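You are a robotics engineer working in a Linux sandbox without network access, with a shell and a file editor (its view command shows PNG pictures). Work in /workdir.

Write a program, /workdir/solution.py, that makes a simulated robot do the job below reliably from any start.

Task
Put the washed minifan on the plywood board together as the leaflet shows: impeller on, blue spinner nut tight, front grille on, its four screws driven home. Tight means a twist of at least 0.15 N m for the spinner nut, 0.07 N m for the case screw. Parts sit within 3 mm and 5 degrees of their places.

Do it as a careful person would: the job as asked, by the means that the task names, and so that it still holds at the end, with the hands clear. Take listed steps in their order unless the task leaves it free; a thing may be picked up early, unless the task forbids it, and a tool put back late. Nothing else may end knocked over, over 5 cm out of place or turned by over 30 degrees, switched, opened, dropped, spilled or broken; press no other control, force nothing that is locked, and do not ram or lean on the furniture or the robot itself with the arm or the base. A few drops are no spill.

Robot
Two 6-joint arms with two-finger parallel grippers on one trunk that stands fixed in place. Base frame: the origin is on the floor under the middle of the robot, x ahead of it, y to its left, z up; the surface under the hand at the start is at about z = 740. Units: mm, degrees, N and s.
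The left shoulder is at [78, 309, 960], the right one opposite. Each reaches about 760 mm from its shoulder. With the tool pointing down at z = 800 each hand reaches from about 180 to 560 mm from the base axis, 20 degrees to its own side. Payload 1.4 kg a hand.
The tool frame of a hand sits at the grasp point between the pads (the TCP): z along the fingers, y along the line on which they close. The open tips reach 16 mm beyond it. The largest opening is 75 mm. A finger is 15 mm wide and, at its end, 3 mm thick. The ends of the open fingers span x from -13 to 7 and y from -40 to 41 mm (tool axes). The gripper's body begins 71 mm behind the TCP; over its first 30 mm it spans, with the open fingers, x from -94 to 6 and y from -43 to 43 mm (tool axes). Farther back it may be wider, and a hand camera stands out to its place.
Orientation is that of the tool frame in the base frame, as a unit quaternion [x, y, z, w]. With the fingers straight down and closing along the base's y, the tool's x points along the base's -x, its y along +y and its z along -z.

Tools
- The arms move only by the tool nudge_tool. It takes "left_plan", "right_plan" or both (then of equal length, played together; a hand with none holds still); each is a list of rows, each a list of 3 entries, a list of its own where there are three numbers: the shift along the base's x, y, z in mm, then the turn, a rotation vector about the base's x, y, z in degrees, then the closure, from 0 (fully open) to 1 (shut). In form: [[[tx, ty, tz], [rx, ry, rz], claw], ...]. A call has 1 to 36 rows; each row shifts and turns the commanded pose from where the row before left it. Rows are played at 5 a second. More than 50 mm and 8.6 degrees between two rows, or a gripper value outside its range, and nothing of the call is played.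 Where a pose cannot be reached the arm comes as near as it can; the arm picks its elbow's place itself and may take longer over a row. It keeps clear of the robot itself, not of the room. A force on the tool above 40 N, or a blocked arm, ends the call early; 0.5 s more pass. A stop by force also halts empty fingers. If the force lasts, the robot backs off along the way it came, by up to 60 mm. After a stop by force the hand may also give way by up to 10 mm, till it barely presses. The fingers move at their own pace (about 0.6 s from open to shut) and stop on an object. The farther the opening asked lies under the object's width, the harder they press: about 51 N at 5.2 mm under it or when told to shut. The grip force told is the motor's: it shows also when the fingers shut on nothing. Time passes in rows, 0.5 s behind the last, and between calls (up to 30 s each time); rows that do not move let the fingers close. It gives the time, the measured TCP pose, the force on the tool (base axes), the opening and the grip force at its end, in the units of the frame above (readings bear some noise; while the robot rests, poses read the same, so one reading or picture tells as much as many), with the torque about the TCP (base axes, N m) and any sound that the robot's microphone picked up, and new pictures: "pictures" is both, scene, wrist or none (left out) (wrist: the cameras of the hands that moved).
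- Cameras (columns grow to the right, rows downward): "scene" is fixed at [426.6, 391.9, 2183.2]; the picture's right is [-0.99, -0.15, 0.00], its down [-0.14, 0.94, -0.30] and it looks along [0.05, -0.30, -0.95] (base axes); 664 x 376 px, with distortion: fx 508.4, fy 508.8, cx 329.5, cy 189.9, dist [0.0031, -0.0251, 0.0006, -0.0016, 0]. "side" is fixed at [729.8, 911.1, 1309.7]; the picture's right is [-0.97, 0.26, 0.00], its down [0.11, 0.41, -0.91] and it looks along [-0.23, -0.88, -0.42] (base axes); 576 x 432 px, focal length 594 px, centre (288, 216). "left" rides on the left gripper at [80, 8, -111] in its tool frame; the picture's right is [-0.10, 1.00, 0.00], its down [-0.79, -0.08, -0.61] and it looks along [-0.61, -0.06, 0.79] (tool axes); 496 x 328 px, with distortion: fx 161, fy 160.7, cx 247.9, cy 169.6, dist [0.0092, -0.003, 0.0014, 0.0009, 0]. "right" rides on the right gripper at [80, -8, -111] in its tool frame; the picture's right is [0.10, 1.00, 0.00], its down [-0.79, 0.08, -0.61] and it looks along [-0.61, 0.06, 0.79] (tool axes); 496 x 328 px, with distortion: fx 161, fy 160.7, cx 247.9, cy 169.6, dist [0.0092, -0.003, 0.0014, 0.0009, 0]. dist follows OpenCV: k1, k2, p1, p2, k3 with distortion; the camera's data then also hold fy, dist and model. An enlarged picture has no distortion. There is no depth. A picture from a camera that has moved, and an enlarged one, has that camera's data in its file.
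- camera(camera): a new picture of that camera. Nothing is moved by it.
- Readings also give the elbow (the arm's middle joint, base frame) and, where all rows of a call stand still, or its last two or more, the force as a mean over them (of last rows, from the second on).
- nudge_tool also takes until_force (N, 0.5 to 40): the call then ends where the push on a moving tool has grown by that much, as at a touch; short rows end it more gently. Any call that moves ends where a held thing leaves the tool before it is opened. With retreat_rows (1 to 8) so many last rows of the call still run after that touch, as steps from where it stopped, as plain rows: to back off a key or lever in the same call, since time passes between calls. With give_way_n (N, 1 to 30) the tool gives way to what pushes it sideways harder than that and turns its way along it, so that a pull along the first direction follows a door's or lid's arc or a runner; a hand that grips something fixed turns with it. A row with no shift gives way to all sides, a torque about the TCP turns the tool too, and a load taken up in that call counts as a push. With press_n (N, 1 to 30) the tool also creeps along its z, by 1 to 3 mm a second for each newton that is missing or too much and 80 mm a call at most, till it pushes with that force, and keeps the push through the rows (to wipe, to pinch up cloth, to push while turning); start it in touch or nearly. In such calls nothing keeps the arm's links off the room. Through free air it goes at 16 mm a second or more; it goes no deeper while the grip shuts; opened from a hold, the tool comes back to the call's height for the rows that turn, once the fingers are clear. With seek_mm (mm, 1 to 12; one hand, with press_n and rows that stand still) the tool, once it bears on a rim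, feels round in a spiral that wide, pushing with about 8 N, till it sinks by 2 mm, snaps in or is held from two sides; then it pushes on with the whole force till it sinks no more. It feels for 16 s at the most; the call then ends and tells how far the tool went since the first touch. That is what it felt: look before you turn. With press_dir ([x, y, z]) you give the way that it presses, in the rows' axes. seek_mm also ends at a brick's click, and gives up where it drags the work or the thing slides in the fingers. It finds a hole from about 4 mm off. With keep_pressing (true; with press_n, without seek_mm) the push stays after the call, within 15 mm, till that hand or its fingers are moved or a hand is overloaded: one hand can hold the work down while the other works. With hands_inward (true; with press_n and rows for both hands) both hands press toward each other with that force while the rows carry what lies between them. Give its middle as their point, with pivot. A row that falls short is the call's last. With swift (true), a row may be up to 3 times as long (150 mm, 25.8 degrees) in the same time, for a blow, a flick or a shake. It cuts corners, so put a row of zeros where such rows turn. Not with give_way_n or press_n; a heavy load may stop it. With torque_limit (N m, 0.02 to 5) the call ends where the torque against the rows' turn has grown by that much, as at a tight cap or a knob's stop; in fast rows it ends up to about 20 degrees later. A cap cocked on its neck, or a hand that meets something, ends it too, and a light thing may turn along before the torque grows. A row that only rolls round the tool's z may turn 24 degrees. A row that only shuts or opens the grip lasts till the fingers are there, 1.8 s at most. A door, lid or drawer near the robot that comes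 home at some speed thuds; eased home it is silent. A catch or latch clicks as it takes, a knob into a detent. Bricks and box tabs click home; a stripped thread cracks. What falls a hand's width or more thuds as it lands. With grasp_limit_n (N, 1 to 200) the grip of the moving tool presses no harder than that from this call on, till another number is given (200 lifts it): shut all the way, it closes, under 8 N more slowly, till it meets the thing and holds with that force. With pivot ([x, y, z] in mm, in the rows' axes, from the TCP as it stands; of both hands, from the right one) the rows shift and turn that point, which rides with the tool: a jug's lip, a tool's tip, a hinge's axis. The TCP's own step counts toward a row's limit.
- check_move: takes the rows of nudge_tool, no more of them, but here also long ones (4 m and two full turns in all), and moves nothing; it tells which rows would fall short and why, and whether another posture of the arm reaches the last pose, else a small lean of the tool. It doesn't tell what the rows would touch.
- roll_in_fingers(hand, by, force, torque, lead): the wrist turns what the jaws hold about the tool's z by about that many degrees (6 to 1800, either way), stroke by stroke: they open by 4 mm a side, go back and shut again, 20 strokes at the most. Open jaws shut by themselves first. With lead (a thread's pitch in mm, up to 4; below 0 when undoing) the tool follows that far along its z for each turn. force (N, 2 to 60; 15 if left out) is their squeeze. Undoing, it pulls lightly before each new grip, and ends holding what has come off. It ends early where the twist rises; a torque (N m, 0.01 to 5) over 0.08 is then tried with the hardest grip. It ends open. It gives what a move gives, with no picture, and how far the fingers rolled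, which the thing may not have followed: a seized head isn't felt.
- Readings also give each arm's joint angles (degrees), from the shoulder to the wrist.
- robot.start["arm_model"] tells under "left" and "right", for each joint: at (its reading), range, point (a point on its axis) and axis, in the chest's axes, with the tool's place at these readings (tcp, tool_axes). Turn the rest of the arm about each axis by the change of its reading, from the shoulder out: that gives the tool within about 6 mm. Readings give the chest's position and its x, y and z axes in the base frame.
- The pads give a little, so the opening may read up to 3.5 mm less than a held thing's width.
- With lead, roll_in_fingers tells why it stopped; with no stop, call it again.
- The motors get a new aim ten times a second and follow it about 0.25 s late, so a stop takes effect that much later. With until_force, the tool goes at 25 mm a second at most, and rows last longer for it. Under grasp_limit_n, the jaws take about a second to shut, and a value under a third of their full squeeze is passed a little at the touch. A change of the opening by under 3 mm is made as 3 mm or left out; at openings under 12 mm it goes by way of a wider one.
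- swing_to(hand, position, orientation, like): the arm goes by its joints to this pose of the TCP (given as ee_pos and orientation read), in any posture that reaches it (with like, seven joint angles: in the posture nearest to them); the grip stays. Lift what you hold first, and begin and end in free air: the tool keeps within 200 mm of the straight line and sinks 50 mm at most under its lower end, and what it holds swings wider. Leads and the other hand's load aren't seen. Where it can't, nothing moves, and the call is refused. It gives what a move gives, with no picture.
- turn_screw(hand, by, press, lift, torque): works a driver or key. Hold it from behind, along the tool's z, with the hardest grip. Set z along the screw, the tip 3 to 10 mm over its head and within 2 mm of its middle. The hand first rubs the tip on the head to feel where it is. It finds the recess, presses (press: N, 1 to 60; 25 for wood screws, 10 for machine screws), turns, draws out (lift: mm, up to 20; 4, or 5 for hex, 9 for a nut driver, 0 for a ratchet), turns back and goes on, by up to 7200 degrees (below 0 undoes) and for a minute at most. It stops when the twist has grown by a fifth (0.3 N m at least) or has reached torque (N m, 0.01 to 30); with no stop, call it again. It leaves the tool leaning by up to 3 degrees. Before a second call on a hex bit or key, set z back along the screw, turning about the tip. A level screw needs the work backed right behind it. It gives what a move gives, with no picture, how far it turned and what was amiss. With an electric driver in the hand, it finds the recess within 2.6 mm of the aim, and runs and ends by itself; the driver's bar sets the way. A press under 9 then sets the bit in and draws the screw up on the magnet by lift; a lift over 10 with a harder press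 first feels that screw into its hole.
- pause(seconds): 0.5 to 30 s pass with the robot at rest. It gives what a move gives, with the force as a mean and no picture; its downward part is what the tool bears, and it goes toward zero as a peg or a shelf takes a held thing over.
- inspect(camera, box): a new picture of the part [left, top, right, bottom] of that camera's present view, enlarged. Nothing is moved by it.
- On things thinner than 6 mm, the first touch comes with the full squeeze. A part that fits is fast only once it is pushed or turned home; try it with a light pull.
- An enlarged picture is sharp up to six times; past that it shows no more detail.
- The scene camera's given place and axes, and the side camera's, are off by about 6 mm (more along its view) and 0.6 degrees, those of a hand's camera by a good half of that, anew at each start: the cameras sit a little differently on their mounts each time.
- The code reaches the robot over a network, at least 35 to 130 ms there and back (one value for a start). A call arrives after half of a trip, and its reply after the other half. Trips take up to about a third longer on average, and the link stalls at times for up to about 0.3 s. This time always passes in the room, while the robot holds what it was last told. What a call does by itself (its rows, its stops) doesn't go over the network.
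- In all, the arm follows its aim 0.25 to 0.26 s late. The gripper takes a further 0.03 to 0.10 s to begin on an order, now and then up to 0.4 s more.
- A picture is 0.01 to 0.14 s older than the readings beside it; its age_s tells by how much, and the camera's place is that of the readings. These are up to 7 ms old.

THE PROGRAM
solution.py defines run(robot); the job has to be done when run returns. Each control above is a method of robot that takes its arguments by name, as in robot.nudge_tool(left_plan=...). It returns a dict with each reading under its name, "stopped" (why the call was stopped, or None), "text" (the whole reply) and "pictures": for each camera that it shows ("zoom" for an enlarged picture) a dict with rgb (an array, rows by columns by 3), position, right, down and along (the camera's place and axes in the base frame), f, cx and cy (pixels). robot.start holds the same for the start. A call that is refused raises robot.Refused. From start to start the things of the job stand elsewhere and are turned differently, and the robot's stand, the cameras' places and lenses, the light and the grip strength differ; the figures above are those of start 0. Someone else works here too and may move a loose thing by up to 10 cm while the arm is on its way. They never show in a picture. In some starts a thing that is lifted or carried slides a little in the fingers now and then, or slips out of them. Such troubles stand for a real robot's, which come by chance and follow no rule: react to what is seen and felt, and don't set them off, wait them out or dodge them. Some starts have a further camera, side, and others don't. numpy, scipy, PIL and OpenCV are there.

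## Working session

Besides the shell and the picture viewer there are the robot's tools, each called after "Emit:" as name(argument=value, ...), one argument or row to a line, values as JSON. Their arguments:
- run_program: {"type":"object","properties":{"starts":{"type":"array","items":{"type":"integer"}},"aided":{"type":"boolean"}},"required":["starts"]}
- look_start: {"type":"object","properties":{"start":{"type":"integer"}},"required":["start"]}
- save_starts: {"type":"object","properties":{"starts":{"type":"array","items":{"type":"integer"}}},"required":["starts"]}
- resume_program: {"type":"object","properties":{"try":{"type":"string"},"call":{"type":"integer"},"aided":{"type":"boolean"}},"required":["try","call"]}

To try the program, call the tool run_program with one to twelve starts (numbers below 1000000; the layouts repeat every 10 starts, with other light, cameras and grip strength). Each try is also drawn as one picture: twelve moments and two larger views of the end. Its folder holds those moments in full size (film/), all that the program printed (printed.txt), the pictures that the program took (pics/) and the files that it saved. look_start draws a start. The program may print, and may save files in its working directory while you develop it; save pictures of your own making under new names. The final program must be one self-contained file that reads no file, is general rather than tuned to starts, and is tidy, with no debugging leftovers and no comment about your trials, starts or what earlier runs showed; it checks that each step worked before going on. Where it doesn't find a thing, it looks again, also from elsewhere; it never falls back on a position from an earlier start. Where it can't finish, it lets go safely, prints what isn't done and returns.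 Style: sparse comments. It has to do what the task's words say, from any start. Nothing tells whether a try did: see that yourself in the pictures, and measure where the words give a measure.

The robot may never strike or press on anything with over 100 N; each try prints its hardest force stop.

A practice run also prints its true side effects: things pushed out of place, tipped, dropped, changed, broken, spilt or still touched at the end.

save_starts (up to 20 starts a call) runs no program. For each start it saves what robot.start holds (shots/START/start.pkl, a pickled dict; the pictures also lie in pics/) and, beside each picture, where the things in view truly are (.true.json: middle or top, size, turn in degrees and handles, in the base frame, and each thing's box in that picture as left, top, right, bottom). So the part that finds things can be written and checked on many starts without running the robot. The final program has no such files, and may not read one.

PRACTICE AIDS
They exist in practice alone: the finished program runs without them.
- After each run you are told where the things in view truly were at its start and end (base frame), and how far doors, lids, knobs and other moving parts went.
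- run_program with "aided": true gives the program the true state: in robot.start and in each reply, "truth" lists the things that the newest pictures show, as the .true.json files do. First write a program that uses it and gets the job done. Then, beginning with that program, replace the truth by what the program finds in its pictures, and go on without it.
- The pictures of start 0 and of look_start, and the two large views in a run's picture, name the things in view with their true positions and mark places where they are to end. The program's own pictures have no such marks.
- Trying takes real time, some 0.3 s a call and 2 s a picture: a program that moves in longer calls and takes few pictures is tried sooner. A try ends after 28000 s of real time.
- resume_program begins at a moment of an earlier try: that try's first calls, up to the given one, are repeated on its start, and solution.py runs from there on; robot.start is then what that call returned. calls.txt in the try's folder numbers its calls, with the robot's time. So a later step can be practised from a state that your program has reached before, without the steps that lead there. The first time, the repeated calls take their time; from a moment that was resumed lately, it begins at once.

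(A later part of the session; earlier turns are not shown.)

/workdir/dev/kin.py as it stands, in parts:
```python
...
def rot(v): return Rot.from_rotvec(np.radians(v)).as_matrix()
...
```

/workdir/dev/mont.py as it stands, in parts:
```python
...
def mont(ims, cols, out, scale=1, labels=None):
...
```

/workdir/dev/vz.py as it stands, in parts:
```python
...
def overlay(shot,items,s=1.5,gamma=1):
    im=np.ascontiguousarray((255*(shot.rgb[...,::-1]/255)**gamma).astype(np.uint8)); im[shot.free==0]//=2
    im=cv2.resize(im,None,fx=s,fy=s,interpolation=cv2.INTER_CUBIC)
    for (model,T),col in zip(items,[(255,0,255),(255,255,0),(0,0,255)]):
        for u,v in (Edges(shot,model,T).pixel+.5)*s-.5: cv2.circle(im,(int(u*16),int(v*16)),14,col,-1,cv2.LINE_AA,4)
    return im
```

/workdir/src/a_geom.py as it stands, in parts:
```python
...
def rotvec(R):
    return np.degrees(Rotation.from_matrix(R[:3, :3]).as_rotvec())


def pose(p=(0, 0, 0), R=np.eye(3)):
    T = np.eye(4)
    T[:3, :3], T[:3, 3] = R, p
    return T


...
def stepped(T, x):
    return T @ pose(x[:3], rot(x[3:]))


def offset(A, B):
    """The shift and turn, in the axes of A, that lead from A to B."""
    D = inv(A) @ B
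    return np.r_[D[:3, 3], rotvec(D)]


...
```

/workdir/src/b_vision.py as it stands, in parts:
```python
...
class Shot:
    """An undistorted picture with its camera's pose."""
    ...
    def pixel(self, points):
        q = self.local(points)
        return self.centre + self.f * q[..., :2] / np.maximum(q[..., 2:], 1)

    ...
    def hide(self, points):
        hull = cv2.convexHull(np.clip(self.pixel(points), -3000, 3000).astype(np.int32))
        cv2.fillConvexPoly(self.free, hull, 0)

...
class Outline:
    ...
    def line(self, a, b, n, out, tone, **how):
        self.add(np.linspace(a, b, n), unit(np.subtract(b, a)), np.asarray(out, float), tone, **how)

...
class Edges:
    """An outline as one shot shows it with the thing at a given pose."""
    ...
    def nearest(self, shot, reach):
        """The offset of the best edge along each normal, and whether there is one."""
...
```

```bash
cd /workdir; cat dev/kin.py dev/lib0.py dev/mk.sh dev/mont.py dev/vz.py dev/t1.py dev/e5.py
```

```text
import numpy as np
from scipy.spatial.transform import Rotation as Rot
UP=np.array([0,0,1.])
BASE={'left':np.array([60.,300,960]),'right':np.array([60.,-300,960])}
def rot(v): return Rot.from_rotvec(np.radians(v)).as_matrix()
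def rotvec(R): return np.degrees(Rot.from_matrix(R).as_rotvec())
def tool(yaw,lean=0,roll=0):
    return rot([0,0,yaw])@rot([0,-lean,0])@np.diag([-1.,1,-1])@rot([0,0,roll])
def ik(side,p,R):
    """joint angles (yaw, shoulder, elbow, pitch, side, roll) and stretch left"""
    w=p-R@[44,0,166.3]-BASE[side]
    a=np.arctan2(w[1],w[0]); e=np.array([np.cos(a),np.sin(a),0]); n=np.cross(UP,e)
    z=R[:,2]; s=z@n; d=z-s*n; d/=np.linalg.norm(d)
    j=w-74*d; r,h=j@e-20,j[2]; L=np.hypot(r,h)
    c=np.clip((L*L-264**2-252.2**2)/(2*264*252.2),-1,1); b=np.arccos(c)
    q2=np.degrees(np.arctan2(r,h)-np.arctan2(252.2*np.sin(b),264+252.2*c)); q4=np.degrees(b)+13.76
    pitch=np.degrees(np.arctan2(d@e,d[2]))%360
    x0=np.cross(n,d); y0=np.cross(z,x0)
    q7=np.degrees(np.arctan2(R[:,0]@y0,R[:,0]@x0))
    return np.array([np.degrees(a),q2,q4,pitch-q2-q4,np.degrees(np.arcsin(s)),q7]),516.2-L
import cv2, pickle
np.set_printoptions(precision=1,suppress=True,linewidth=170)
LOG=[]
class Arm:
    def __init__(s,robot,side):
        s.r=robot; s.side=side; s.take(robot.start); s.cp,s.cR=s.p.copy(),s.R.copy(); s.claw=0 if s.gap>70 else 1
    def take(s,o):
        s.o=o; k=s.side
        s.p=np.array(o[k+'_ee_pos']); s.R=Rot.from_quat(o[k+'_orientation']).as_matrix(); s.gap=o[k+'_finger_gap']
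        s.F=np.array(o[k+'_ft_force']); s.M=np.array(o[k+'_moment'])
    def rep(s,tag=''):
        print(tag,s.side,'t',s.o['time'],'p',s.p,'err',s.p-s.cp,rotvec(s.R@s.cR.T),'F',s.F,'M',s.M.tolist(),'gap',s.gap,s.o[s.side+'_grasp_force'],s.o['stopped'] or '')
    def go(s,p=None,R=None,claw=None,step=30,turn=7,tag='',still=0,**kw):
        p=s.cp if p is None else np.array(p,float); R=s.cR if R is None else R
        if claw is not None: s.claw=claw
        d=p-s.cp; w=rotvec(R@s.cR.T)
        n=int(max(1,np.ceil(np.linalg.norm(d)/step),np.ceil(np.linalg.norm(w)/turn)))
        rows=[[(d/n).tolist(),(w/n).tolist(),s.claw]]*n+[[[0,0,0],[0,0,0],s.claw]]*still
        while rows:
            o=s.r.nudge_tool(**{s.side+'_plan':rows[:36]},**kw); rows=rows[36:]
            s.take(o)
            if o['stopped']: break
        s.cp,s.cR=p,R
        s.rep(tag)
        if o['stopped']: print(o['text']); s.cp,s.cR=s.p.copy(),s.R.copy()
        return o
    def snap(s,name,box=None,cam=None):
        o=s.r.camera(camera=cam or s.side) if box is None else s.r.inspect(camera=cam or s.side,box=box)
        pic=list(o['pictures'].values())[0]
        cv2.imwrite(name+'.png',pic['rgb'][...,::-1])
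        pickle.dump(dict(pic=pic,p=s.p,R=s.R,gap=s.gap,truth=o.get('truth'),q=s.o[s.side+'_joint angles']),open(name+'.pkl','wb'))
        return o
def truth(o):
    th={}
    for t in o.get('truth',[]): th.setdefault(t['name'],t)
    return th
def show(o):
    for t in o.get('truth',[]):
        if any(w in t['name'] for w in ['fan','grille','nut','screw','cage']): print('   ',t['name'],t['centre'],t['yaw'],t['tilt'])
def campose(s):
    y=8 if s.side=='left' else -8
    k=1 if s.side=='right' else -1
    along=np.array([-0.61,0.06*k,0.79]); right=np.array([.10*k,1,0]); along/=np.linalg.norm(along); right-=along*(right@along); right/=np.linalg.norm(right)
    return s.p+s.R@[80,y,-111], s.R@np.column_stack([right,np.cross(along,right),along])
def zoom(s,name,P,r):
    c,R=campose(s); d=R.T@(np.array(P)-c); u=247.9+161*d[0]/d[2]; v=169.6+161*d[1]/d[2]
    h=max(27.5,161*r/d[2]); h=min(h,160); w=h*496/328
    u=np.clip(u,w,496-w); v=np.clip(v,h,328-h)
    return s.snap(name,[int(u-w),int(v-h),int(u+w),int(v+h)])
def view(s,P,dist,lean=0,dyaw=0,ang=18,roll=0):
    P=np.array(P,float); b=P-BASE[s.side]; yaw=np.degrees(np.arctan2(b[1],b[0]))+dyaw
    R=tool(yaw,lean,roll); a=np.radians(ang)
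    p=P-R@(np.array([80,0,-111])+dist*np.array([-np.sin(a),0,np.cos(a)]))
    q,m=ik(s.side,p,R)
    if m<3 or abs(q[3])>87 or abs(q[5])>116: print('unreachable',p,q,m); return False
    if s.cp[2]<900 and np.linalg.norm((p-s.cp)[:2])>60: s.go([s.cp[0],s.cp[1],900],tag='up')
    s.go(p,R,still=1,tag='view'); return True
#!/bin/bash
cd /workdir; cat dev/kin.py dev/lib0.py "$1" > solution.py; python3 -m py_compile solution.py
import cv2, numpy as np, sys
def mont(ims, cols, out, scale=1, labels=None):
    ims=[cv2.imread(i) if isinstance(i,str) else i for i in ims]
    ims=[cv2.resize(i,None,fx=scale,fy=scale,interpolation=cv2.INTER_AREA if scale<1 else cv2.INTER_CUBIC) if scale!=1 else i.copy() for i in ims]
    h=max(i.shape[0] for i in ims); w=max(i.shape[1] for i in ims)
    rows=(len(ims)+cols-1)//cols
    M=np.zeros((rows*h,cols*w,3),np.uint8)
    for k,i in enumerate(ims):
        if labels: cv2.putText(i,str(labels[k]),(4,16),0,0.55,(255,0,255),2)
        M[k//cols*h:k//cols*h+i.shape[0],k%cols*w:k%cols*w+i.shape[1]]=i
    cv2.imwrite(out,M)
if __name__=='__main__':
    import os
    mont(sys.argv[4:],int(sys.argv[2]),sys.argv[1],float(sys.argv[3]),[os.path.basename(a)[:-4] for a in sys.argv[4:]])
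import sys,json,pickle,glob,os,time
sys.path.insert(0,'/workdir/dev')
from mont import mont
for f in sorted(glob.glob('/workdir/src/[a-c]_*.py')): exec(compile(open(f).read(),f,'exec'))
np.set_printoptions(precision=2,suppress=True,linewidth=170)
def overlay(shot,items,s=1.5,gamma=1):
    im=np.ascontiguousarray((255*(shot.rgb[...,::-1]/255)**gamma).astype(np.uint8)); im[shot.free==0]//=2
    im=cv2.resize(im,None,fx=s,fy=s,interpolation=cv2.INTER_CUBIC)
    for (model,T),col in zip(items,[(255,0,255),(255,255,0),(0,0,255)]):
        for u,v in (Edges(shot,model,T).pixel+.5)*s-.5: cv2.circle(im,(int(u*16),int(v*16)),14,col,-1,cv2.LINE_AA,4)
    return im
exec(open('/workdir/dev/vz.py').read())
ims=[]
for st in [7,0,4,13]:
    r=f'runs/007_start{st}/'; c,yaw=pickle.load(open(r+'truth.pk','rb')); G=pose(c,rot(Z*yaw)); out=[]
    for f in sorted(glob.glob(r+'c??.pkl')):
        d=pickle.load(open(f,'rb')); s=Shot(d['pic']); t=time.time(); F=Fit(s,cage,G,(12,3),24)
        out.append((d,F.pose,F.score,F.information))
        print(st,f[-7:-4],'%.2f %3d'%(F.score,F.count),offset(G,F.pose),np.sqrt(np.diag(np.linalg.inv(F.information+1e-6*np.eye(6)))),'%.1fs'%(time.time()-t)) if st in (7,13) else 0
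        if F.score<.6: ims.append(overlay(s,[(cage,F.pose)],1))
    pickle.dump((G,out),open(f'v/fit{st}.pkl','wb'))
print(len(ims))
if ims: mont(ims[:8],4,'v/a.png',.8)
import time
def run(robot):
    t0=time.time()
    A=Arm(robot,'right'); th=truth(robot.start)
    im=th['fan impeller']; Rb=rot([0,0,im['yaw']]); c=np.array(im['centre'])+Rb@[-210,-74,0]; c[2]=841
    pickle.dump((c,im['yaw']),open('truth.pk','wb'))
    b=c-BASE['right']; yaw=np.degrees(np.arctan2(b[1],b[0])); e=rot([0,0,yaw])[:,0]
    p=robot.start['pictures']['scene']
    if abs(p['position'][1]+719.8)<1:
        for j,y in enumerate([0,-30,60]):
            A.go(A.cp,tool(y),claw=[0,1,1][j],still=2)
            d=A.p+[0,0,25]-p['position']; u=p['cx']+p['f']*(d@p['right'])/(d@p['along']); v=p['cy']+p['f']*(d@p['down'])/(d@p['along'])
            A.snap(f'fing{j}',[int(u-100),int(v-56),int(u+100),int(v+56)],cam='scene')
        A.claw=0
    for j,cl in enumerate([0,.3,.6,.85,1]):
        A.go(claw=cl,still=2); A.snap(f'tips{j}',[180,125,316,215])
    A.claw=0
    k=0
    for D,z,lean,sw in [(420,990,50,[0,-50,-25,0,25,50,25,0,-25,-50]),(560,985,50,[-50,-25,0,25,50,0,-50]),(450,900,15,[-50,0,50,0,-50])]:
        for s in sw:
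            P=BASE['right']+e*D; P[2]=z; R=tool(yaw+s,lean)
            if ik('right',P,R)[1]<0: print('far'); continue
            A.go(P,R,still=1); zoom(A,f'c{k:02d}',c,140); k+=1
    print('real',time.time()-t0)
```

View /workdir/start0/pics/000_scene.png

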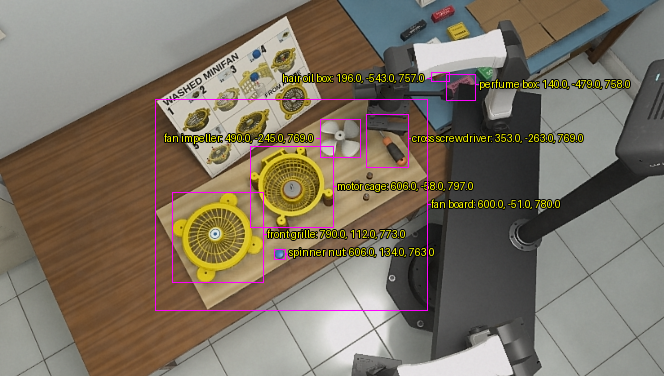

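```bash
cd /workdir; python3 dev/mont.py v/a.png 3 1 runs/007_start7/tips0.png runs/007_start7/tips2.png runs/007_start7/tips4.png runs/007_start13/tips0.png runs/007_start0/tips0.png runs/007_start4/tips1.png; python3 -c "
import cv2
a=cv2.imread('start0/pics/000_right.png');b=cv2.imread('start0/pics/000_left.png')
import numpy as np
cv2.imwrite('v/b.png',cv2.resize(np.hstack([a,b]),None,fx=1.5,fy=1.5,interpolation=cv2.INTER_CUBIC))"
```

```text
(no output)
```

View /workdir/v/a.png

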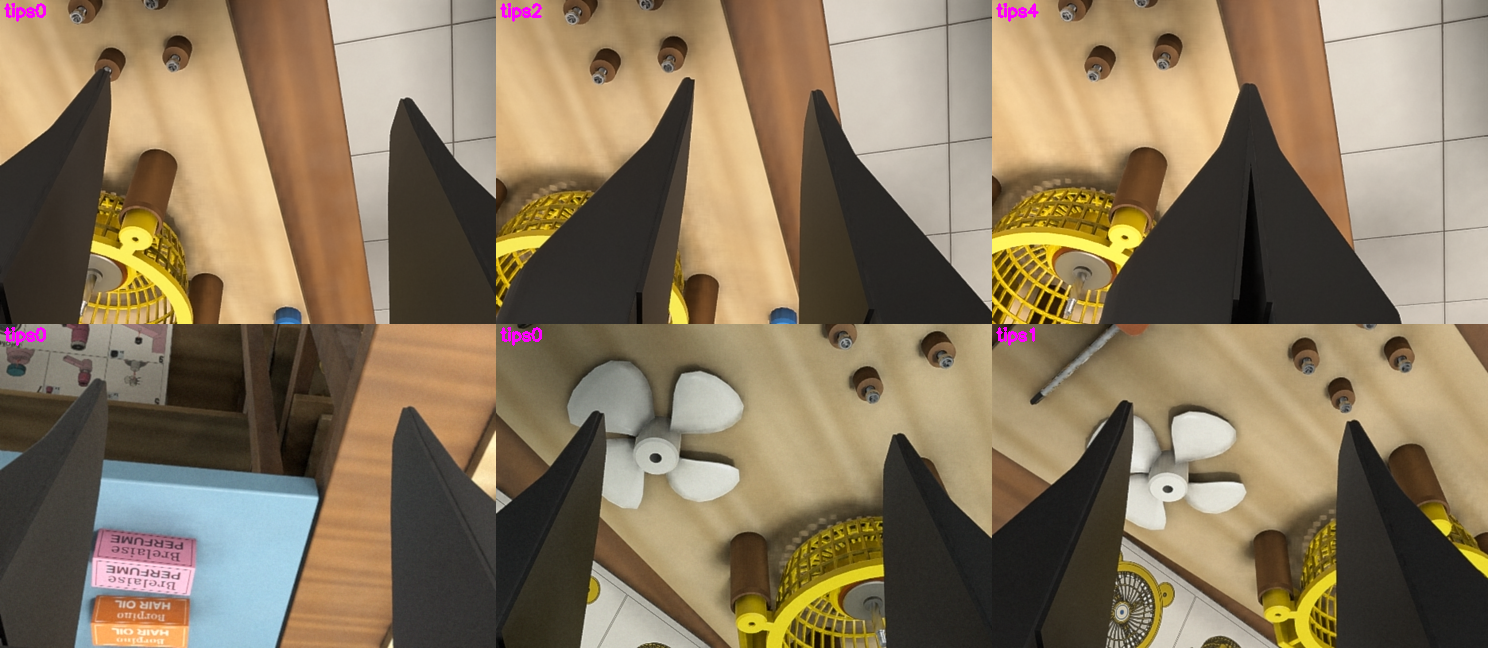

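View /workdir/v/b.png

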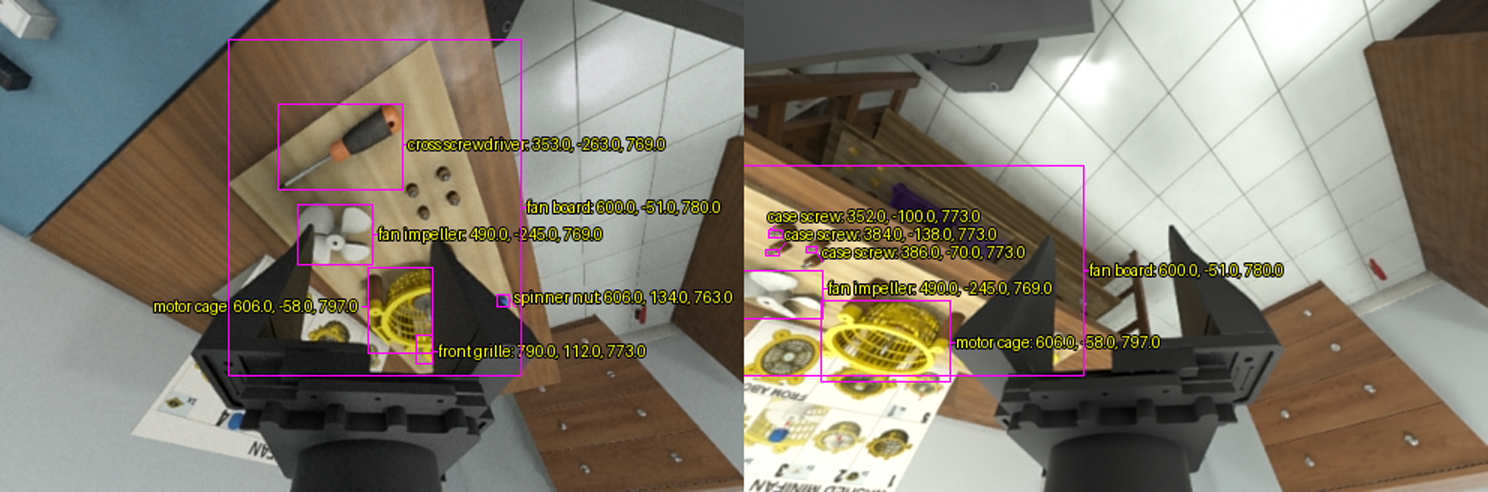

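```bash
cd /workdir; cat > dev/t2.py <<'EOF'
exec(open('/workdir/dev/vz.py').read())
for st in [7,0,4,13]:
  for j in range(5):
    d=pickle.load(open(f'runs/007_start{st}/tips{j}.pkl','rb')); s=Shot(d['pic']); T=pose(d['p'],d['R']); C=inv(T)@s.camera
    if j==0: print(st,C[:3,3],C[:3,:3].T.round(4).tolist(),s.f,s.centre)
    print(d['gap'],end=' ')
  print()
ims=[]
for j,(u,v) in [(0,(100,85)),(0,(408,115)),(2,(190,95)),(2,(322,105)),(4,(258,100))]:
    d=pickle.load(open(f'runs/007_start7/tips{j}.pkl','rb')); im=d['pic']['rgb'][v-30:v+40,u-25:u+25,::-1]
    ims.append(cv2.resize((255*(im/255.)**.6).astype(np.uint8),None,fx=6,fy=6,interpolation=cv2.INTER_CUBIC))
mont(ims,5,'v/a.png')
EOF
python3 dev/t2.py
```

```text
7 [  79.25   -6.65 -112.68] [[0.0977, 0.9952, -0.0011], [-0.7872, 0.0766, -0.6119], [-0.6089, 0.0606, 0.7909]] 579.3 [247.7 160.9]
75.0 53.0 30.0 11.0 0.0 
0 [  79.21   -6.42 -112.81] [[0.0966, 0.9953, -0.0003], [-0.7879, 0.0762, -0.611], [-0.6081, 0.0593, 0.7916]] 579.3 [247.7 160.9]
74.9 52.9 29.9 11.2 0.0 
4 [  79.45   -6.33 -112.97] [[0.098, 0.9952, 0.0004], [-0.7871, 0.0778, -0.6119], [-0.609, 0.0597, 0.7909]] 579.3 [247.7 160.9]
75.1 53.1 29.9 11.0 0.0 
13 [  79.59   -6.61 -112.93] [[0.0969, 0.9953, 0.0004], [-0.7874, 0.0769, -0.6116], [-0.6088, 0.059, 0.7911]] 579.3 [247.7 160.9]
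75.0 52.9 29.9 11.0 0.0 
```

View /workdir/v/a.png

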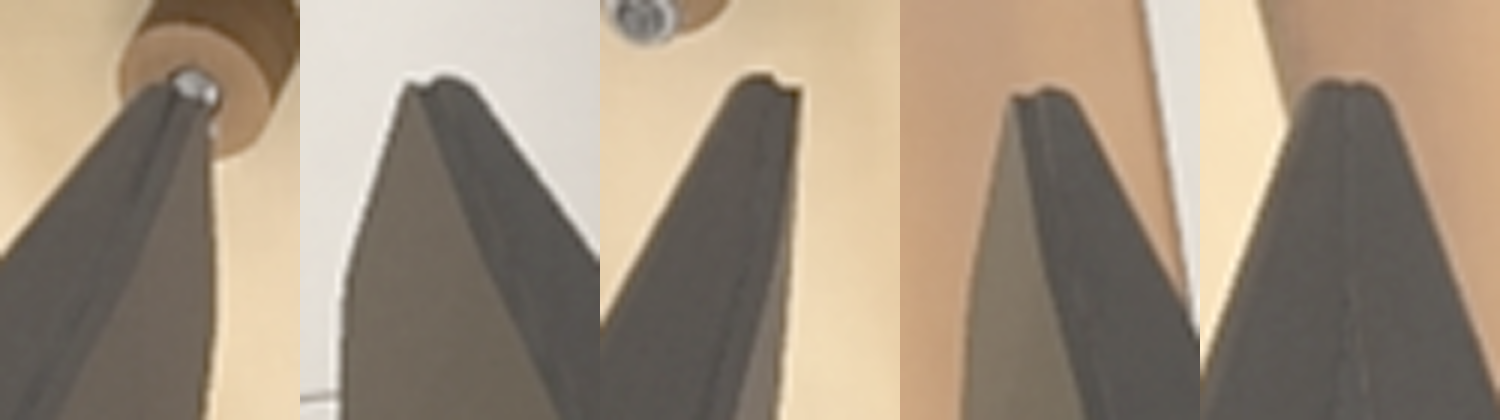

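```bash
cd /workdir; cat > dev/t2.py <<'EOF'
exec(open('/workdir/dev/vz.py').read())
for st in [7,0]:
  for f in sorted(glob.glob(f'runs/007_start{st}/c??.pkl'))[::3]:
    d=pickle.load(open(f,'rb')); s=Shot(d['pic']); T=pose(d['p'],d['R']); C=inv(T)@s.camera
    print(st,C[:3,3],rotvec(C))
for k in [0,1,7]:
  o=pickle.load(open(f'shots/{k}/start.pkl','rb'))
  for side in ['left','right']:
    T=pose(o[side+'_ee_pos'],Rotation.from_quat(o[side+'_orientation']).as_matrix()); C=inv(T)@Shot(o['pictures'][side]).camera
    print(k,side,C[:3,3],rotvec(C),o[side+'_orientation'],o[side+'_ee_pos'],{a:b for a,b in o['pictures'][side].items() if a!='rgb'} if k==0 else '')
EOF
python3 dev/t2.py
```

```text
7 [  79.57   -6.33 -112.8 ] [-30.6  -27.73  81.05]
7 [  79.52   -6.95 -112.61] [-30.64 -27.65  81.03]
7 [  79.39   -6.83 -112.82] [-30.58 -27.64  81.11]
7 [  79.37   -6.37 -112.83] [-30.58 -27.65  81.1 ]
7 [  79.45   -6.43 -112.73] [-30.51 -27.74  81.06]
7 [  79.6    -6.32 -112.66] [-30.61 -27.79  81.08]
7 [  79.49   -6.33 -112.63] [-30.52 -27.78  81.13]
7 [  79.65   -6.79 -112.46] [-30.72 -27.72  81.07]
0 [  79.32   -6.58 -112.91] [-30.51 -27.67  81.1 ]
0 [  79.54   -6.38 -112.84] [-30.58 -27.81  81.03]
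0 [  79.15   -6.32 -112.94] [-30.44 -27.67  81.13]
0 [  79.39   -6.49 -112.76] [-30.55 -27.76  81.05]
0 [  79.34   -6.45 -112.62] [-30.54 -27.68  81.05]
0 [  79.44   -6.41 -112.66] [-30.59 -27.69  81.13]
0 [  79.5    -6.6  -112.47] [-30.52 -27.68  81.03]
0 [  79.26   -6.74 -112.82] [-30.54 -27.69  81.05]
0 left [  79.68    8.26 -112.04] [-28.38 -31.3   91.77] [-0.001, 1.0, 0.004, 0.0] [280.0, 431.3, 1000.6] {'position': array([ 200.3,  438.5, 1112.7]), 'right': array([0.1 , 1.  , 0.01]), 'down': array([ 0.79, -0.08,  0.61]), 'along': array([ 0.61, -0.05, -0.79]), 'f': 161.0, 'cx': 247.9, 'cy': 169.6, 'fy': 160.7, 'dist': array([ 0.01, -0.  ,  0.  ,  0.  ,  0.  ]), 'model': 'radial', 'age_s': 0.044}
0 right [  79.21   -6.42 -112.81] [-30.5  -27.67  81.17] [-0.001, 1.0, 0.001, 0.0] [329.9, -216.7, 1002.3] {'position': array([ 250.7, -223.5, 1115.1]), 'right': array([-0.1,  1. ,  0. ]), 'down': array([0.79, 0.08, 0.61]), 'along': array([ 0.61,  0.06, -0.79]), 'f': 161.0, 'cx': 247.9, 'cy': 169.6, 'fy': 160.7, 'dist': array([ 0.01, -0.  ,  0.  ,  0.  ,  0.  ]), 'model': 'radial', 'age_s': 0.033}
1 left [  79.86    8.16 -112.  ] [-28.46 -31.33  91.86] [-0.001, 1.0, 0.004, 0.001] [274.9, 441.1, 1000.1] 
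1 right [  79.28   -6.61 -112.87] [-30.64 -27.74  81.15] [-0.002, 1.0, -0.001, -0.002] [287.3, -168.2, 1032.1] 
7 left [  80.12    8.44 -111.8 ] [-28.5  -31.43  91.79] [-0.002, 1.0, 0.005, -0.002] [284.6, 423.7, 1000.3] 
7 right [  79.59   -6.32 -112.44] [-30.61 -27.78  81.09] [-0.001, 1.0, 0.001, -0.003] [318.6, -231.6, 1002.6] 
```

```bash
cd /workdir; cat > dev/t2.py <<'EOF'
exec(open('/workdir/dev/vz.py').read())
import matplotlib; matplotlib.use('Agg'); import matplotlib.pyplot as plt
from skimage import measure
EOF
python3 dev/t2.py 2>&1 | tail -1
cat > dev/t2.py <<'EOF'
exec(open('/workdir/dev/vz.py').read())
C=pose((79.45,-6.5,-112.7),rot([-30.57,-27.72,81.08]))
def edge(g,v,u0,u1,thr):
    row=g[v]; st=1 if u1>u0 else -1
    for u in range(u0,u1,st):
        if row[u]<thr and row[u+st]>=thr:
            lo,hi=row[u-2*st],row[min(max(u+3*st,0),495)]; m=(lo+hi)/2
            for w in range(u-2*st,u+3*st,st):
                if row[w]<m<=row[w+st]: return w+st*(m-row[w])/(row[w+st]-row[w])
for st in [7,13,4]:
  d=pickle.load(open(f'runs/007_start{st}/tips2.pkl','rb')); s=Shot(d['pic'],C); g=s.rgb.max(2); gap=d['gap']
  dark=(g<75).astype(np.uint8); dark=cv2.morphologyEx(dark,cv2.MORPH_OPEN,np.ones((3,3)))
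  n,lab=cv2.connectedComponents(dark)
  for sgn,seed in [(-1,(280,100)),(1,(280,400))]:
    m=lab==lab[seed]; top=np.where(m.any(1))[0][0]; print(st,sgn,'top',top)
    for v in list(range(top+2,top+40,6))+list(range(top+40,320,20)):
        us=np.where(m[v])[0]; c=int(us.mean())
        try: a,b=edge(g,v,c,1,80),edge(g,v,c,490,80)
        except Exception: continue
        if a is None or b is None: continue
        inner,outer=(b,a) if sgn<0 else (a,b)
        r=s.ray([inner,v]); P=C[:3,3]+r*(sgn*gap/2-C[1,3])/r[1]
        r=s.ray([outer,v]); Q=C[:3,3]+r*(6-C[0,3])/r[0]
        if st==7: print('  ',v,'inner x,z',P[[0,2]],'outer t,z',np.array([sgn*Q[1]-gap/2,Q[2]]))
EOF
python3 dev/t2.py
```

```text
ModuleNotFoundError: No module named 'matplotlib'
7 -1 top 78
   80 inner x,z [-40.04  93.53] outer t,z [-0.22 13.55]
   86 inner x,z [-41.9  91.9] outer t,z [ 0.33 10.53]
   92 inner x,z [-43.85  90.44] outer t,z [0.83 7.62]
   98 inner x,z [-47.43  91.61] outer t,z [1.36 4.79]
   104 inner x,z [-48.86  89.26] outer t,z [1.86 2.06]
   110 inner x,z [-38.26  68.32] outer t,z [ 2.36 -0.59]
   116 inner x,z [-51.25  83.95] outer t,z [ 2.79 -3.15]
   118 inner x,z [-53.23  85.48] outer t,z [ 2.97 -4.  ]
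   138 inner x,z [-61.11  82.38] outer t,z [  4.54 -11.94]
   158 inner x,z [-65.34  74.3 ] outer t,z [  7.56 -19.34]
   178 inner x,z [-69.82  66.91] outer t,z [ 10.43 -26.07]
   198 inner x,z [-67.64  52.35] outer t,z [ 13.56 -32.26]
   218 inner x,z [-67.15  40.84] outer t,z [ 15.37 -37.8 ]
   238 inner x,z [-66.67  30.25] outer t,z [ 17.63 -42.96]
   258 inner x,z [-63.44  17.94] outer t,z [ 19.48 -47.68]
   278 inner x,z [-61.61   7.88] outer t,z [ 20.91 -52.03]
   298 inner x,z [-54.26  -5.84] outer t,z [ 21.53 -56.01]
7 1 top 90
   92 inner x,z [14.18 -0.93] outer t,z [ 5.7  13.57]
   98 inner x,z [14.6  -4.15] outer t,z [ 6.2  10.77]
   104 inner x,z [14.57 -6.56] outer t,z [6.63 8.05]
   110 inner x,z [14.55 -8.91] outer t,z [7.09 5.41]
   116 inner x,z [ 14.52 -11.18] outer t,z [7.51 2.85]
   122 inner x,z [ 14.17 -12.9 ] outer t,z [7.87 0.34]
   128 inner x,z [ 12.   -11.95] outer t,z [ 8.41 -2.06]
   130 inner x,z [ 11.6  -12.12] outer t,z [ 8.51 -2.86]
   150 inner x,z [  5.77 -11.37] outer t,z [  9.79 -10.4 ]
   170 inner x,z [-3.06 -7.37] outer t,z [ 12.16 -17.16]
   190 inner x,z [ -6.19 -10.88] outer t,z [ 14.66 -23.35]
   210 inner x,z [ -8.85 -14.81] outer t,z [ 17.01 -29.08]
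   230 inner x,z [-11.13 -18.98] outer t,z [ 19.17 -34.39]
   250 inner x,z [-13.39 -22.99] outer t,z [ 21.22 -39.34]
   270 inner x,z [-15.77 -26.73] outer t,z [ 23.08 -43.95]
   290 inner x,z [-18.   -30.46] outer t,z [ 24.83 -48.27]
13 -1 top 0
13 1 top 75
4 -1 top 81
4 1 top 93
```

```bash
cd /workdir; cat > dev/t2.py <<'EOF'
exec(open('/workdir/dev/vz.py').read())
C=pose((79.45,-6.5,-112.7),rot([-30.57,-27.72,81.08]))
ZO=np.array([13,-3,-11,-22,-38.]); ZI=np.array([11,2,-8,-20,-34.])
def curves(P,gap):
    out=[]
    for sg in (-1,1):
        O=np.c_[P[:5],sg*(gap/2+P[5:10]),ZO]; I=np.c_[P[10:15],np.full(5,sg*gap/2),ZI]
        for k in range(4):
            out.append((O[k],O[k+1],8,sg*Y))
            if gap>25: out.append((I[k],I[k+1],6,-sg*Y))
        out.append((np.array([P[15],sg*(gap/2+1),P[16]]),np.array([P[15],sg*(gap/2+2),P[16]]),4,Z))
    return out
def model(P,gap):
    def m(o):
        for a,b,n,w in curves(P,gap): o.line(a+(b-a)*.1,b-(b-a)*.1,n,w,'dark')
    return m
def pts(P,gap): return np.concatenate([np.linspace(a+(b-a)*.1,b-(b-a)*.1,n) for a,b,n,w in curves(P,gap)])
P=np.array([6,6,6,6,6, 2.8,5.7,7.1,11.5,19.5, -5,-8,-18,-32,-48, 6,15.])
S=[7,0,4,13]; D={st:[pickle.load(open(f'runs/007_start{st}/tips{j}.pkl','rb')) for j in range(5)] for st in S}
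off={}
for st in S:
    d=D[st][1]; s=Shot(d['pic'],C); F=Fit(s,model(P,d['gap']),np.eye(4),(3,.3),8); print(st,F.score,offset(np.eye(4),F.pose)); off[st]=offset(np.eye(4),F.pose)
x=np.r_[P,np.concatenate([off[s] for s in S])]
for reach in (8,6,4,3,2):
    obs=[]
    for i,st in enumerate(S):
        for d in D[st]:
            s=Shot(d['pic'],C); s.sees=lambda p:np.ones(p.shape[:-1],bool); e=Edges(s,model(x[:17],d['gap']),stepped(np.eye(4),x[17+6*i:23+6*i])); a,f,g=e.nearest(s,reach)
            f&=(e.pixel[:,0]>3)&(e.pixel[:,0]<492)&(e.pixel[:,1]<320)
            obs.append((i,d['gap'],s,e.pixel+a[:,None]*e.normal,e.normal,f))
    def res(x):
        r=[(((s.pixel(at(stepped(np.eye(4),x[17+6*i:23+6*i]),pts(x[:17],gap)))-px)*n).sum(1)*f) for i,gap,s,px,n,f in obs]
        return np.concatenate(r+[x[17:]/np.tile([2.5]*3+[.3]*3,4),[(x[16]-15.5)*2,(x[:5].mean()-6)*2,(x[15]-x[0])*3],np.diff(x[:5])/2])
    r=least_squares(res,x,loss='soft_l1',f_scale=.4); x=r.x; print(reach,np.median(abs(r.fun[r.fun!=0])),(r.fun!=0).mean())
print(x[:5],x[5:10],x[10:15],x[15:17]); print(x[17:].reshape(-1,6))
ims=[overlay(Shot(D[st][j]['pic'],C),[(model(x[:17],D[st][j]['gap']),stepped(np.eye(4),x[17+6*i:23+6*i]))],1.5,.7) for i,st,j in [(0,7,0),(3,13,2)]]
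mont(ims,2,'v/a.png')
EOF
python3 dev/t2.py
```

```text
7 0.6075247116561462 [-0.57  2.99  0.64 -0.22  0.3   0.28]
0 0.5945064971661373 [-4.08  2.99 -0.72  0.3   0.12 -0.32]
4 0.6278502541800891 [ 1.34  0.81 -4.29 -0.01  0.27  0.03]
13 0.5411220519304248 [ 3.46  2.64  0.78 -0.02  0.38  0.02]
8 0.4723625216888061 0.9003419638495359
6 0.5072147409110475 0.9267220322423058
4 0.48721613548721854 0.9101123595505618
3 0.4121169234418318 0.8851978505129457
2 0.2475460981730757 0.7806546165119688
[6.17 5.85 6.09 6.07 5.81] [ 3.15  6.14  7.46 12.11 19.03] [ -9.72 -17.73 -23.68 -30.86 -37.26] [ 6.46 15.58]
[[-0.97  3.05  0.14 -0.17  0.07  0.43]
 [-4.5   2.97 -1.32  0.32 -0.12 -0.5 ]
 [ 1.01  0.82 -4.93 -0.04  0.   -0.02]
 [ 3.23  2.61 -0.25 -0.02  0.06  0.2 ]]
```

View /workdir/v/a.png

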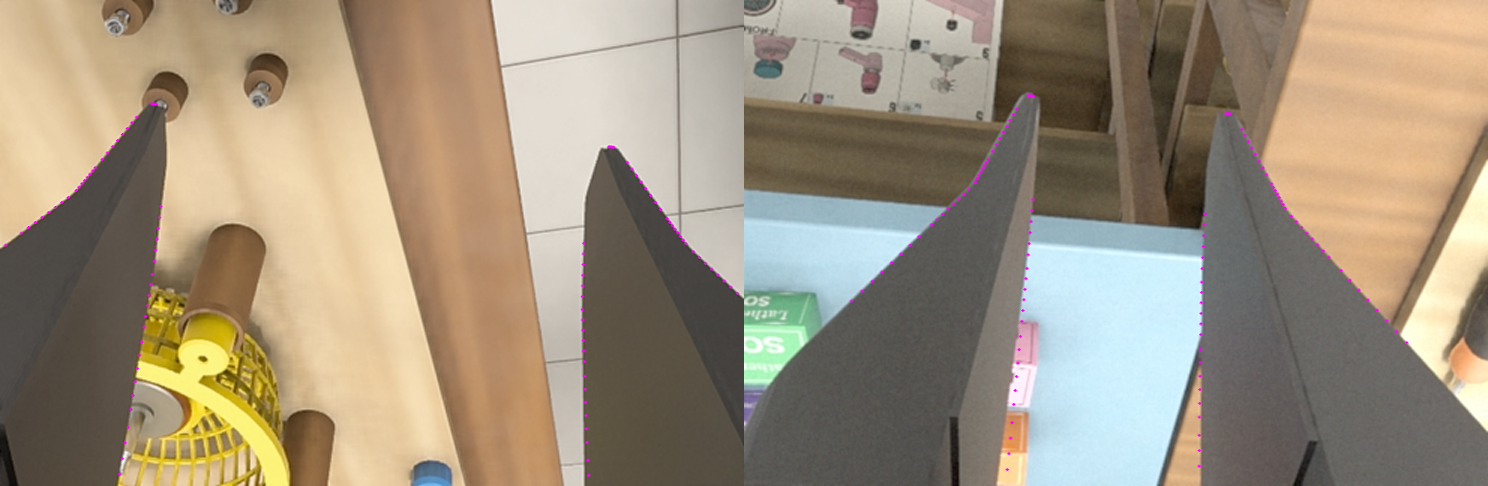

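```bash
cd /workdir; python3 - <<'EOF'
s=open('dev/t2.py').read()
s=s.replace("ZI=np.array([11,2,-8,-20,-34.])","ZI=np.array([15,2,-8,-20,-34.])")
s=s.replace("I=np.c_[P[10:15],np.full(5,sg*gap/2),ZI]","I=np.c_[P[10:15],sg*(gap/2+P[17:22]),ZI]")
s=s.replace("        out.append((np.array([P[15]","        if gap>40: out.append((I[0]*[0,1,1]+[4,0,0],I[0],6,-sg*Y))\n        out.append((np.array([P[15]")
s=s.replace("-5,-8,-18,-32,-48, 6,15.])","-6,-14,-22,-32,-44, 6,15., 0,0,0,.5,1])")
s=s.replace("x[:17]","x[:22]").replace("17+6*i:23+6*i","22+6*i:28+6*i").replace("x[17:]","x[22:]").replace("x[15:17])","x[15:17],x[17:22])").replace("(8,6,4,3,2)","(10,8,6,4,3,2,2)")
open('dev/t2.py','w').write(s)
EOF
python3 dev/t2.py
```

```text
7 0.7546899342049704 [-0.8   3.04  1.24 -0.17  0.23  0.48]
0 0.781245941789901 [-4.28  3.02 -0.18  0.34  0.15 -0.21]
4 0.7930270537514534 [ 1.14  0.85 -3.77 -0.03  0.24  0.14]
13 0.6772329038999236 [3.41 2.65 1.08 0.13 0.47 0.3 ]
10 0.3483279034977036 0.9169388707419506
8 0.3427558801894008 0.9085394307046197
6 0.3527224452623709 0.9020065328978069
4 0.3379463366165642 0.891740550629958
3 0.26717447565546226 0.8558096126924871
2 0.17999674835692986 0.7858142790480634
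2 0.17333545260883976 0.785347643490434
[6.01 5.99 5.91 6.22 5.85] [ 3.15  5.99  7.43 11.69 18.75] [ -4.56 -18.22 -26.7  -37.97 -53.76] [ 6.06 15.5 ] [-0.12  0.21  0.71  1.53  2.99]
[[-1.11  3.07  1.08 -0.24  0.1   0.31]
 [-4.63  2.99 -0.42  0.25 -0.11 -0.58]
 [ 0.93  0.83 -4.14 -0.1   0.02 -0.11]
 [ 3.11  2.6   0.65 -0.07  0.06  0.09]]
```

View /workdir/v/a.png

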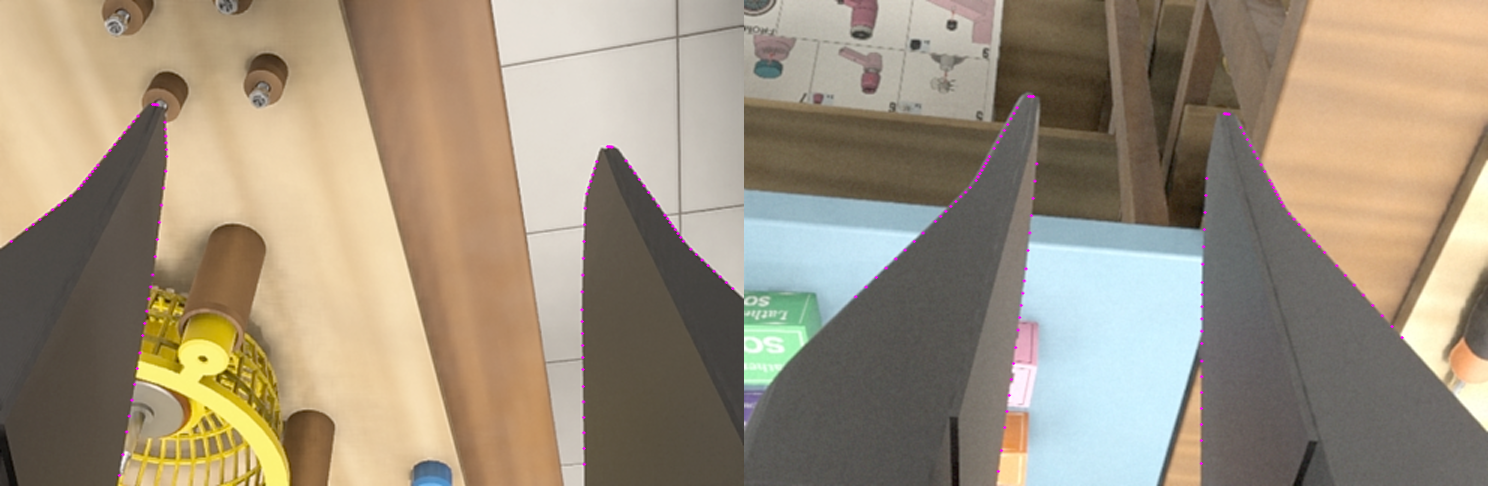

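```bash
cd /workdir; cat >> src/c_parts.py <<'EOF'


# A finger's edges as the hand's camera sees them: x, distance from the pad's plane, z (tool axes).
FINGER_BACK = np.array([[6, 3.15, 13], [6, 6, -3], [6, 7.4, -11], [6, 11.7, -22], [6, 18.75, -38]])
FINGER_FACE = np.array([[-4.6, -0.1, 15], [-18.2, 0.2, 2], [-26.7, 0.7, -8], [-38, 1.5, -20], [-53.8, 3, -34]])


def open_fingers(o):
    for sign in (1, -1):
        place = lambda p: (np.asarray(p) + (0, 37.5, 0)) * (1, sign, 1)
        for edge, out in ((FINGER_BACK, sign * Y), (FINGER_FACE, -sign * Y)):
            for a, b in zip(edge, edge[1:]):
                o.line(place(a + 0.1 * (b - a)), place(b + 0.1 * (a - b)), 8, out, "dark")
        o.line(place((3, -0.1, 15)), place((-3.7, -0.1, 15)), 6, -sign * Y, "dark")
        o.line(place((6, 1.1, 15.5)), place((6, 1.9, 15.5)), 4, Z, "dark")


def gripper_hulls(gap):
    """Convex pieces that cover the gripper, in tool axes."""
    tip = [[8, -1, 17], [8, 4, 17], [-6, -1, 17], [8, 9, -11], [8, -1, -11], [-31, -0.5, -11]]
    root = [[8, 9, -11], [8, -1, -11], [-31, -0.5, -11], [8, 30, -58], [8, 30, -72], [8, -1, -72], [-80, 2, -58]]
    body = [[x, y, z] for x in (-96, 14) for y in (-62, 62) for z in (-64, -110)]
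    return [(np.array(piece) + (0, gap / 2, 0)) * (1, sign, 1) for piece in (tip, root) for sign in (1, -1)] + [np.array(body)]
EOF
cat > dev/t1.py <<'EOF'
exec(open('/workdir/dev/vz.py').read())
C=pose((79.45,-6.5,-112.7),rot([-30.57,-27.72,81.08]))
ims=[]
for st in [7,0,4,13]:
    r=f'runs/007_start{st}/'; c,yaw=pickle.load(open(r+'truth.pk','rb')); G=pose(c,rot(Z*yaw)); out=[]
    F=Fit(Shot(pickle.load(open(r+'tips0.pkl','rb'))['pic'],C),open_fingers,np.eye(4),(3,.3),8); M=inv(F.pose)@C; print('mount',F.score,offset(np.eye(4),F.pose))
    for f in sorted(glob.glob(r+'c??.pkl')):
        d=pickle.load(open(f,'rb')); T=pose(d['p'],d['R']); s=Shot(d['pic'],Shot(d['pic']).camera@inv(C)@M); t=time.time()
        for h in gripper_hulls(d['gap']): s.hide(at(T,h))
        F=Fit(s,cage,G,(12,3),24)
        out.append((d,F.pose,F.score,F.information,F.count,s.camera@inv(M)))
        print(st,f[-7:-4],'%.2f %3d'%(F.score,F.count),offset(G,F.pose),np.sqrt(np.diag(np.linalg.inv(F.information+1e-6*np.eye(6)))),'%.1fs'%(time.time()-t)) if st in (13,) else 0
        if F.score<.6: ims.append(overlay(s,[(cage,F.pose)],1))
    pickle.dump((G,out),open(f'v/fit{st}.pkl','wb'))
print(len(ims))
o=pickle.load(open('shots/7/start.pkl','rb')); s=Shot(o['pictures']['right'],C)
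for h in gripper_hulls(75): s.hide(h)
ims=[overlay(s,[],1,.5)]+ims
mont(ims[:8],4,'v/a.png',.8)
EOF
python3 dev/t1.py
```

```text
mount 0.9547760976827423 [-1.14  3.07  1.18 -0.25 -0.08  0.3 ]
mount 0.9326957930351555 [-4.74  3.07 -0.1   0.31 -0.22 -0.45]
mount 0.9281125874783269 [ 1.01  0.88 -4.22 -0.01 -0.14 -0.  ]
mount 0.8149002436625699 [3.17 2.6  0.69 0.08 0.11 0.12]
13 c00 0.42 270 [-1.78 10.71  2.19  1.74 -1.39 -1.45] [0.52 0.53 0.32 0.1  0.11 0.19] 0.3s
13 c01 0.33 270 [-5.51  4.65  0.43  1.07 -1.16 -0.63] [0.35 0.57 0.32 0.11 0.12 0.16] 0.4s
13 c02 0.33 270 [-0.94  9.72  1.45  1.31 -1.05 -1.32] [0.47 0.64 0.35 0.11 0.13 0.22] 0.5s
13 c03 0.37 270 [-1.65 11.07  2.47  1.77 -1.3  -0.89] [0.55 0.57 0.34 0.11 0.11 0.17] 0.5s
13 c04 0.37 270 [-4.25 12.76  1.45  2.44 -1.64  3.84] [0.59 0.55 0.36 0.11 0.11 0.23] 0.4s
13 c05 0.35 270 [-7.62 11.9  -1.59  3.21 -1.71  2.27] [0.58 0.45 0.35 0.12 0.13 0.32] 0.4s
13 c06 0.37 270 [-6.26 10.77  1.48  2.52 -1.67  3.56] [0.61 0.55 0.36 0.12 0.11 0.27] 0.4s
13 c07 0.35 270 [-3.1   9.46  2.1   1.83 -1.4  -0.62] [0.53 0.54 0.34 0.12 0.12 0.16] 0.4s
13 c08 0.38 270 [-2.93  8.2   0.66  1.33 -1.1  -1.12] [0.47 0.64 0.35 0.11 0.11 0.17] 0.4s
13 c09 0.36 270 [-5.36  4.1   0.34  1.01 -1.08 -0.62] [0.37 0.55 0.31 0.11 0.12 0.16] 0.4s
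13 c10 0.54 270 [-1.68  4.55  9.05  1.88 -0.87 -0.13] [0.14 0.23 0.2  0.1  0.11 0.11] 0.4s
13 c11 0.51 270 [-1.53  7.38  9.71  2.17 -0.89 -0.61] [0.22 0.33 0.27 0.11 0.1  0.11] 0.3s
13 c12 0.35 270 [-2.81  9.56  2.01  1.75 -1.2  -0.09] [0.29 0.31 0.31 0.14 0.14 0.17] 0.4s
13 c13 0.50 270 [-5.78 11.39  7.6   3.25 -0.63 -0.31] [0.28 0.24 0.25 0.11 0.1  0.11] 0.4s
13 c14 0.55 212 [-8.45 11.19  5.8   3.77 -0.49  0.13] [0.33 0.17 0.26 0.13 0.13 0.12] 0.6s
13 c15 0.34 270 [-4.06  8.42  2.09  1.73 -1.47 -0.19] [0.29 0.32 0.31 0.14 0.14 0.18] 0.4s
13 c16 0.58 270 [-4.39  2.6   8.76  1.92 -0.98  0.11] [0.14 0.22 0.19 0.09 0.1  0.1 ] 0.4s
13 c17 0.42 127 [-2.5  -8.82 -4.58 -1.09 -8.44 -1.25] [1.26 1.3  0.81 0.2  0.23 0.22] 0.3s
13 c18 0.42 134 [-21.33   6.33 -15.11  -2.13  -2.17   0.36] [0.89 0.8  0.5  0.26 0.27 0.31] 0.3s
13 c19 0.45 124 [-12.98  -3.09   4.02  -0.58  -2.4    2.2 ] [1.93 2.03 1.46 0.33 0.22 0.46] 0.3s
13 c20 0.42 126 [-22.54   7.19 -14.61  -2.    -1.88   0.75] [0.99 0.85 0.58 0.31 0.29 0.29] 0.3s
13 c21 0.40 138 [-10.26   2.8  -18.96  -1.37  -2.09  -0.64] [0.72 0.91 0.65 0.2  0.22 0.19] 0.4s
51
```

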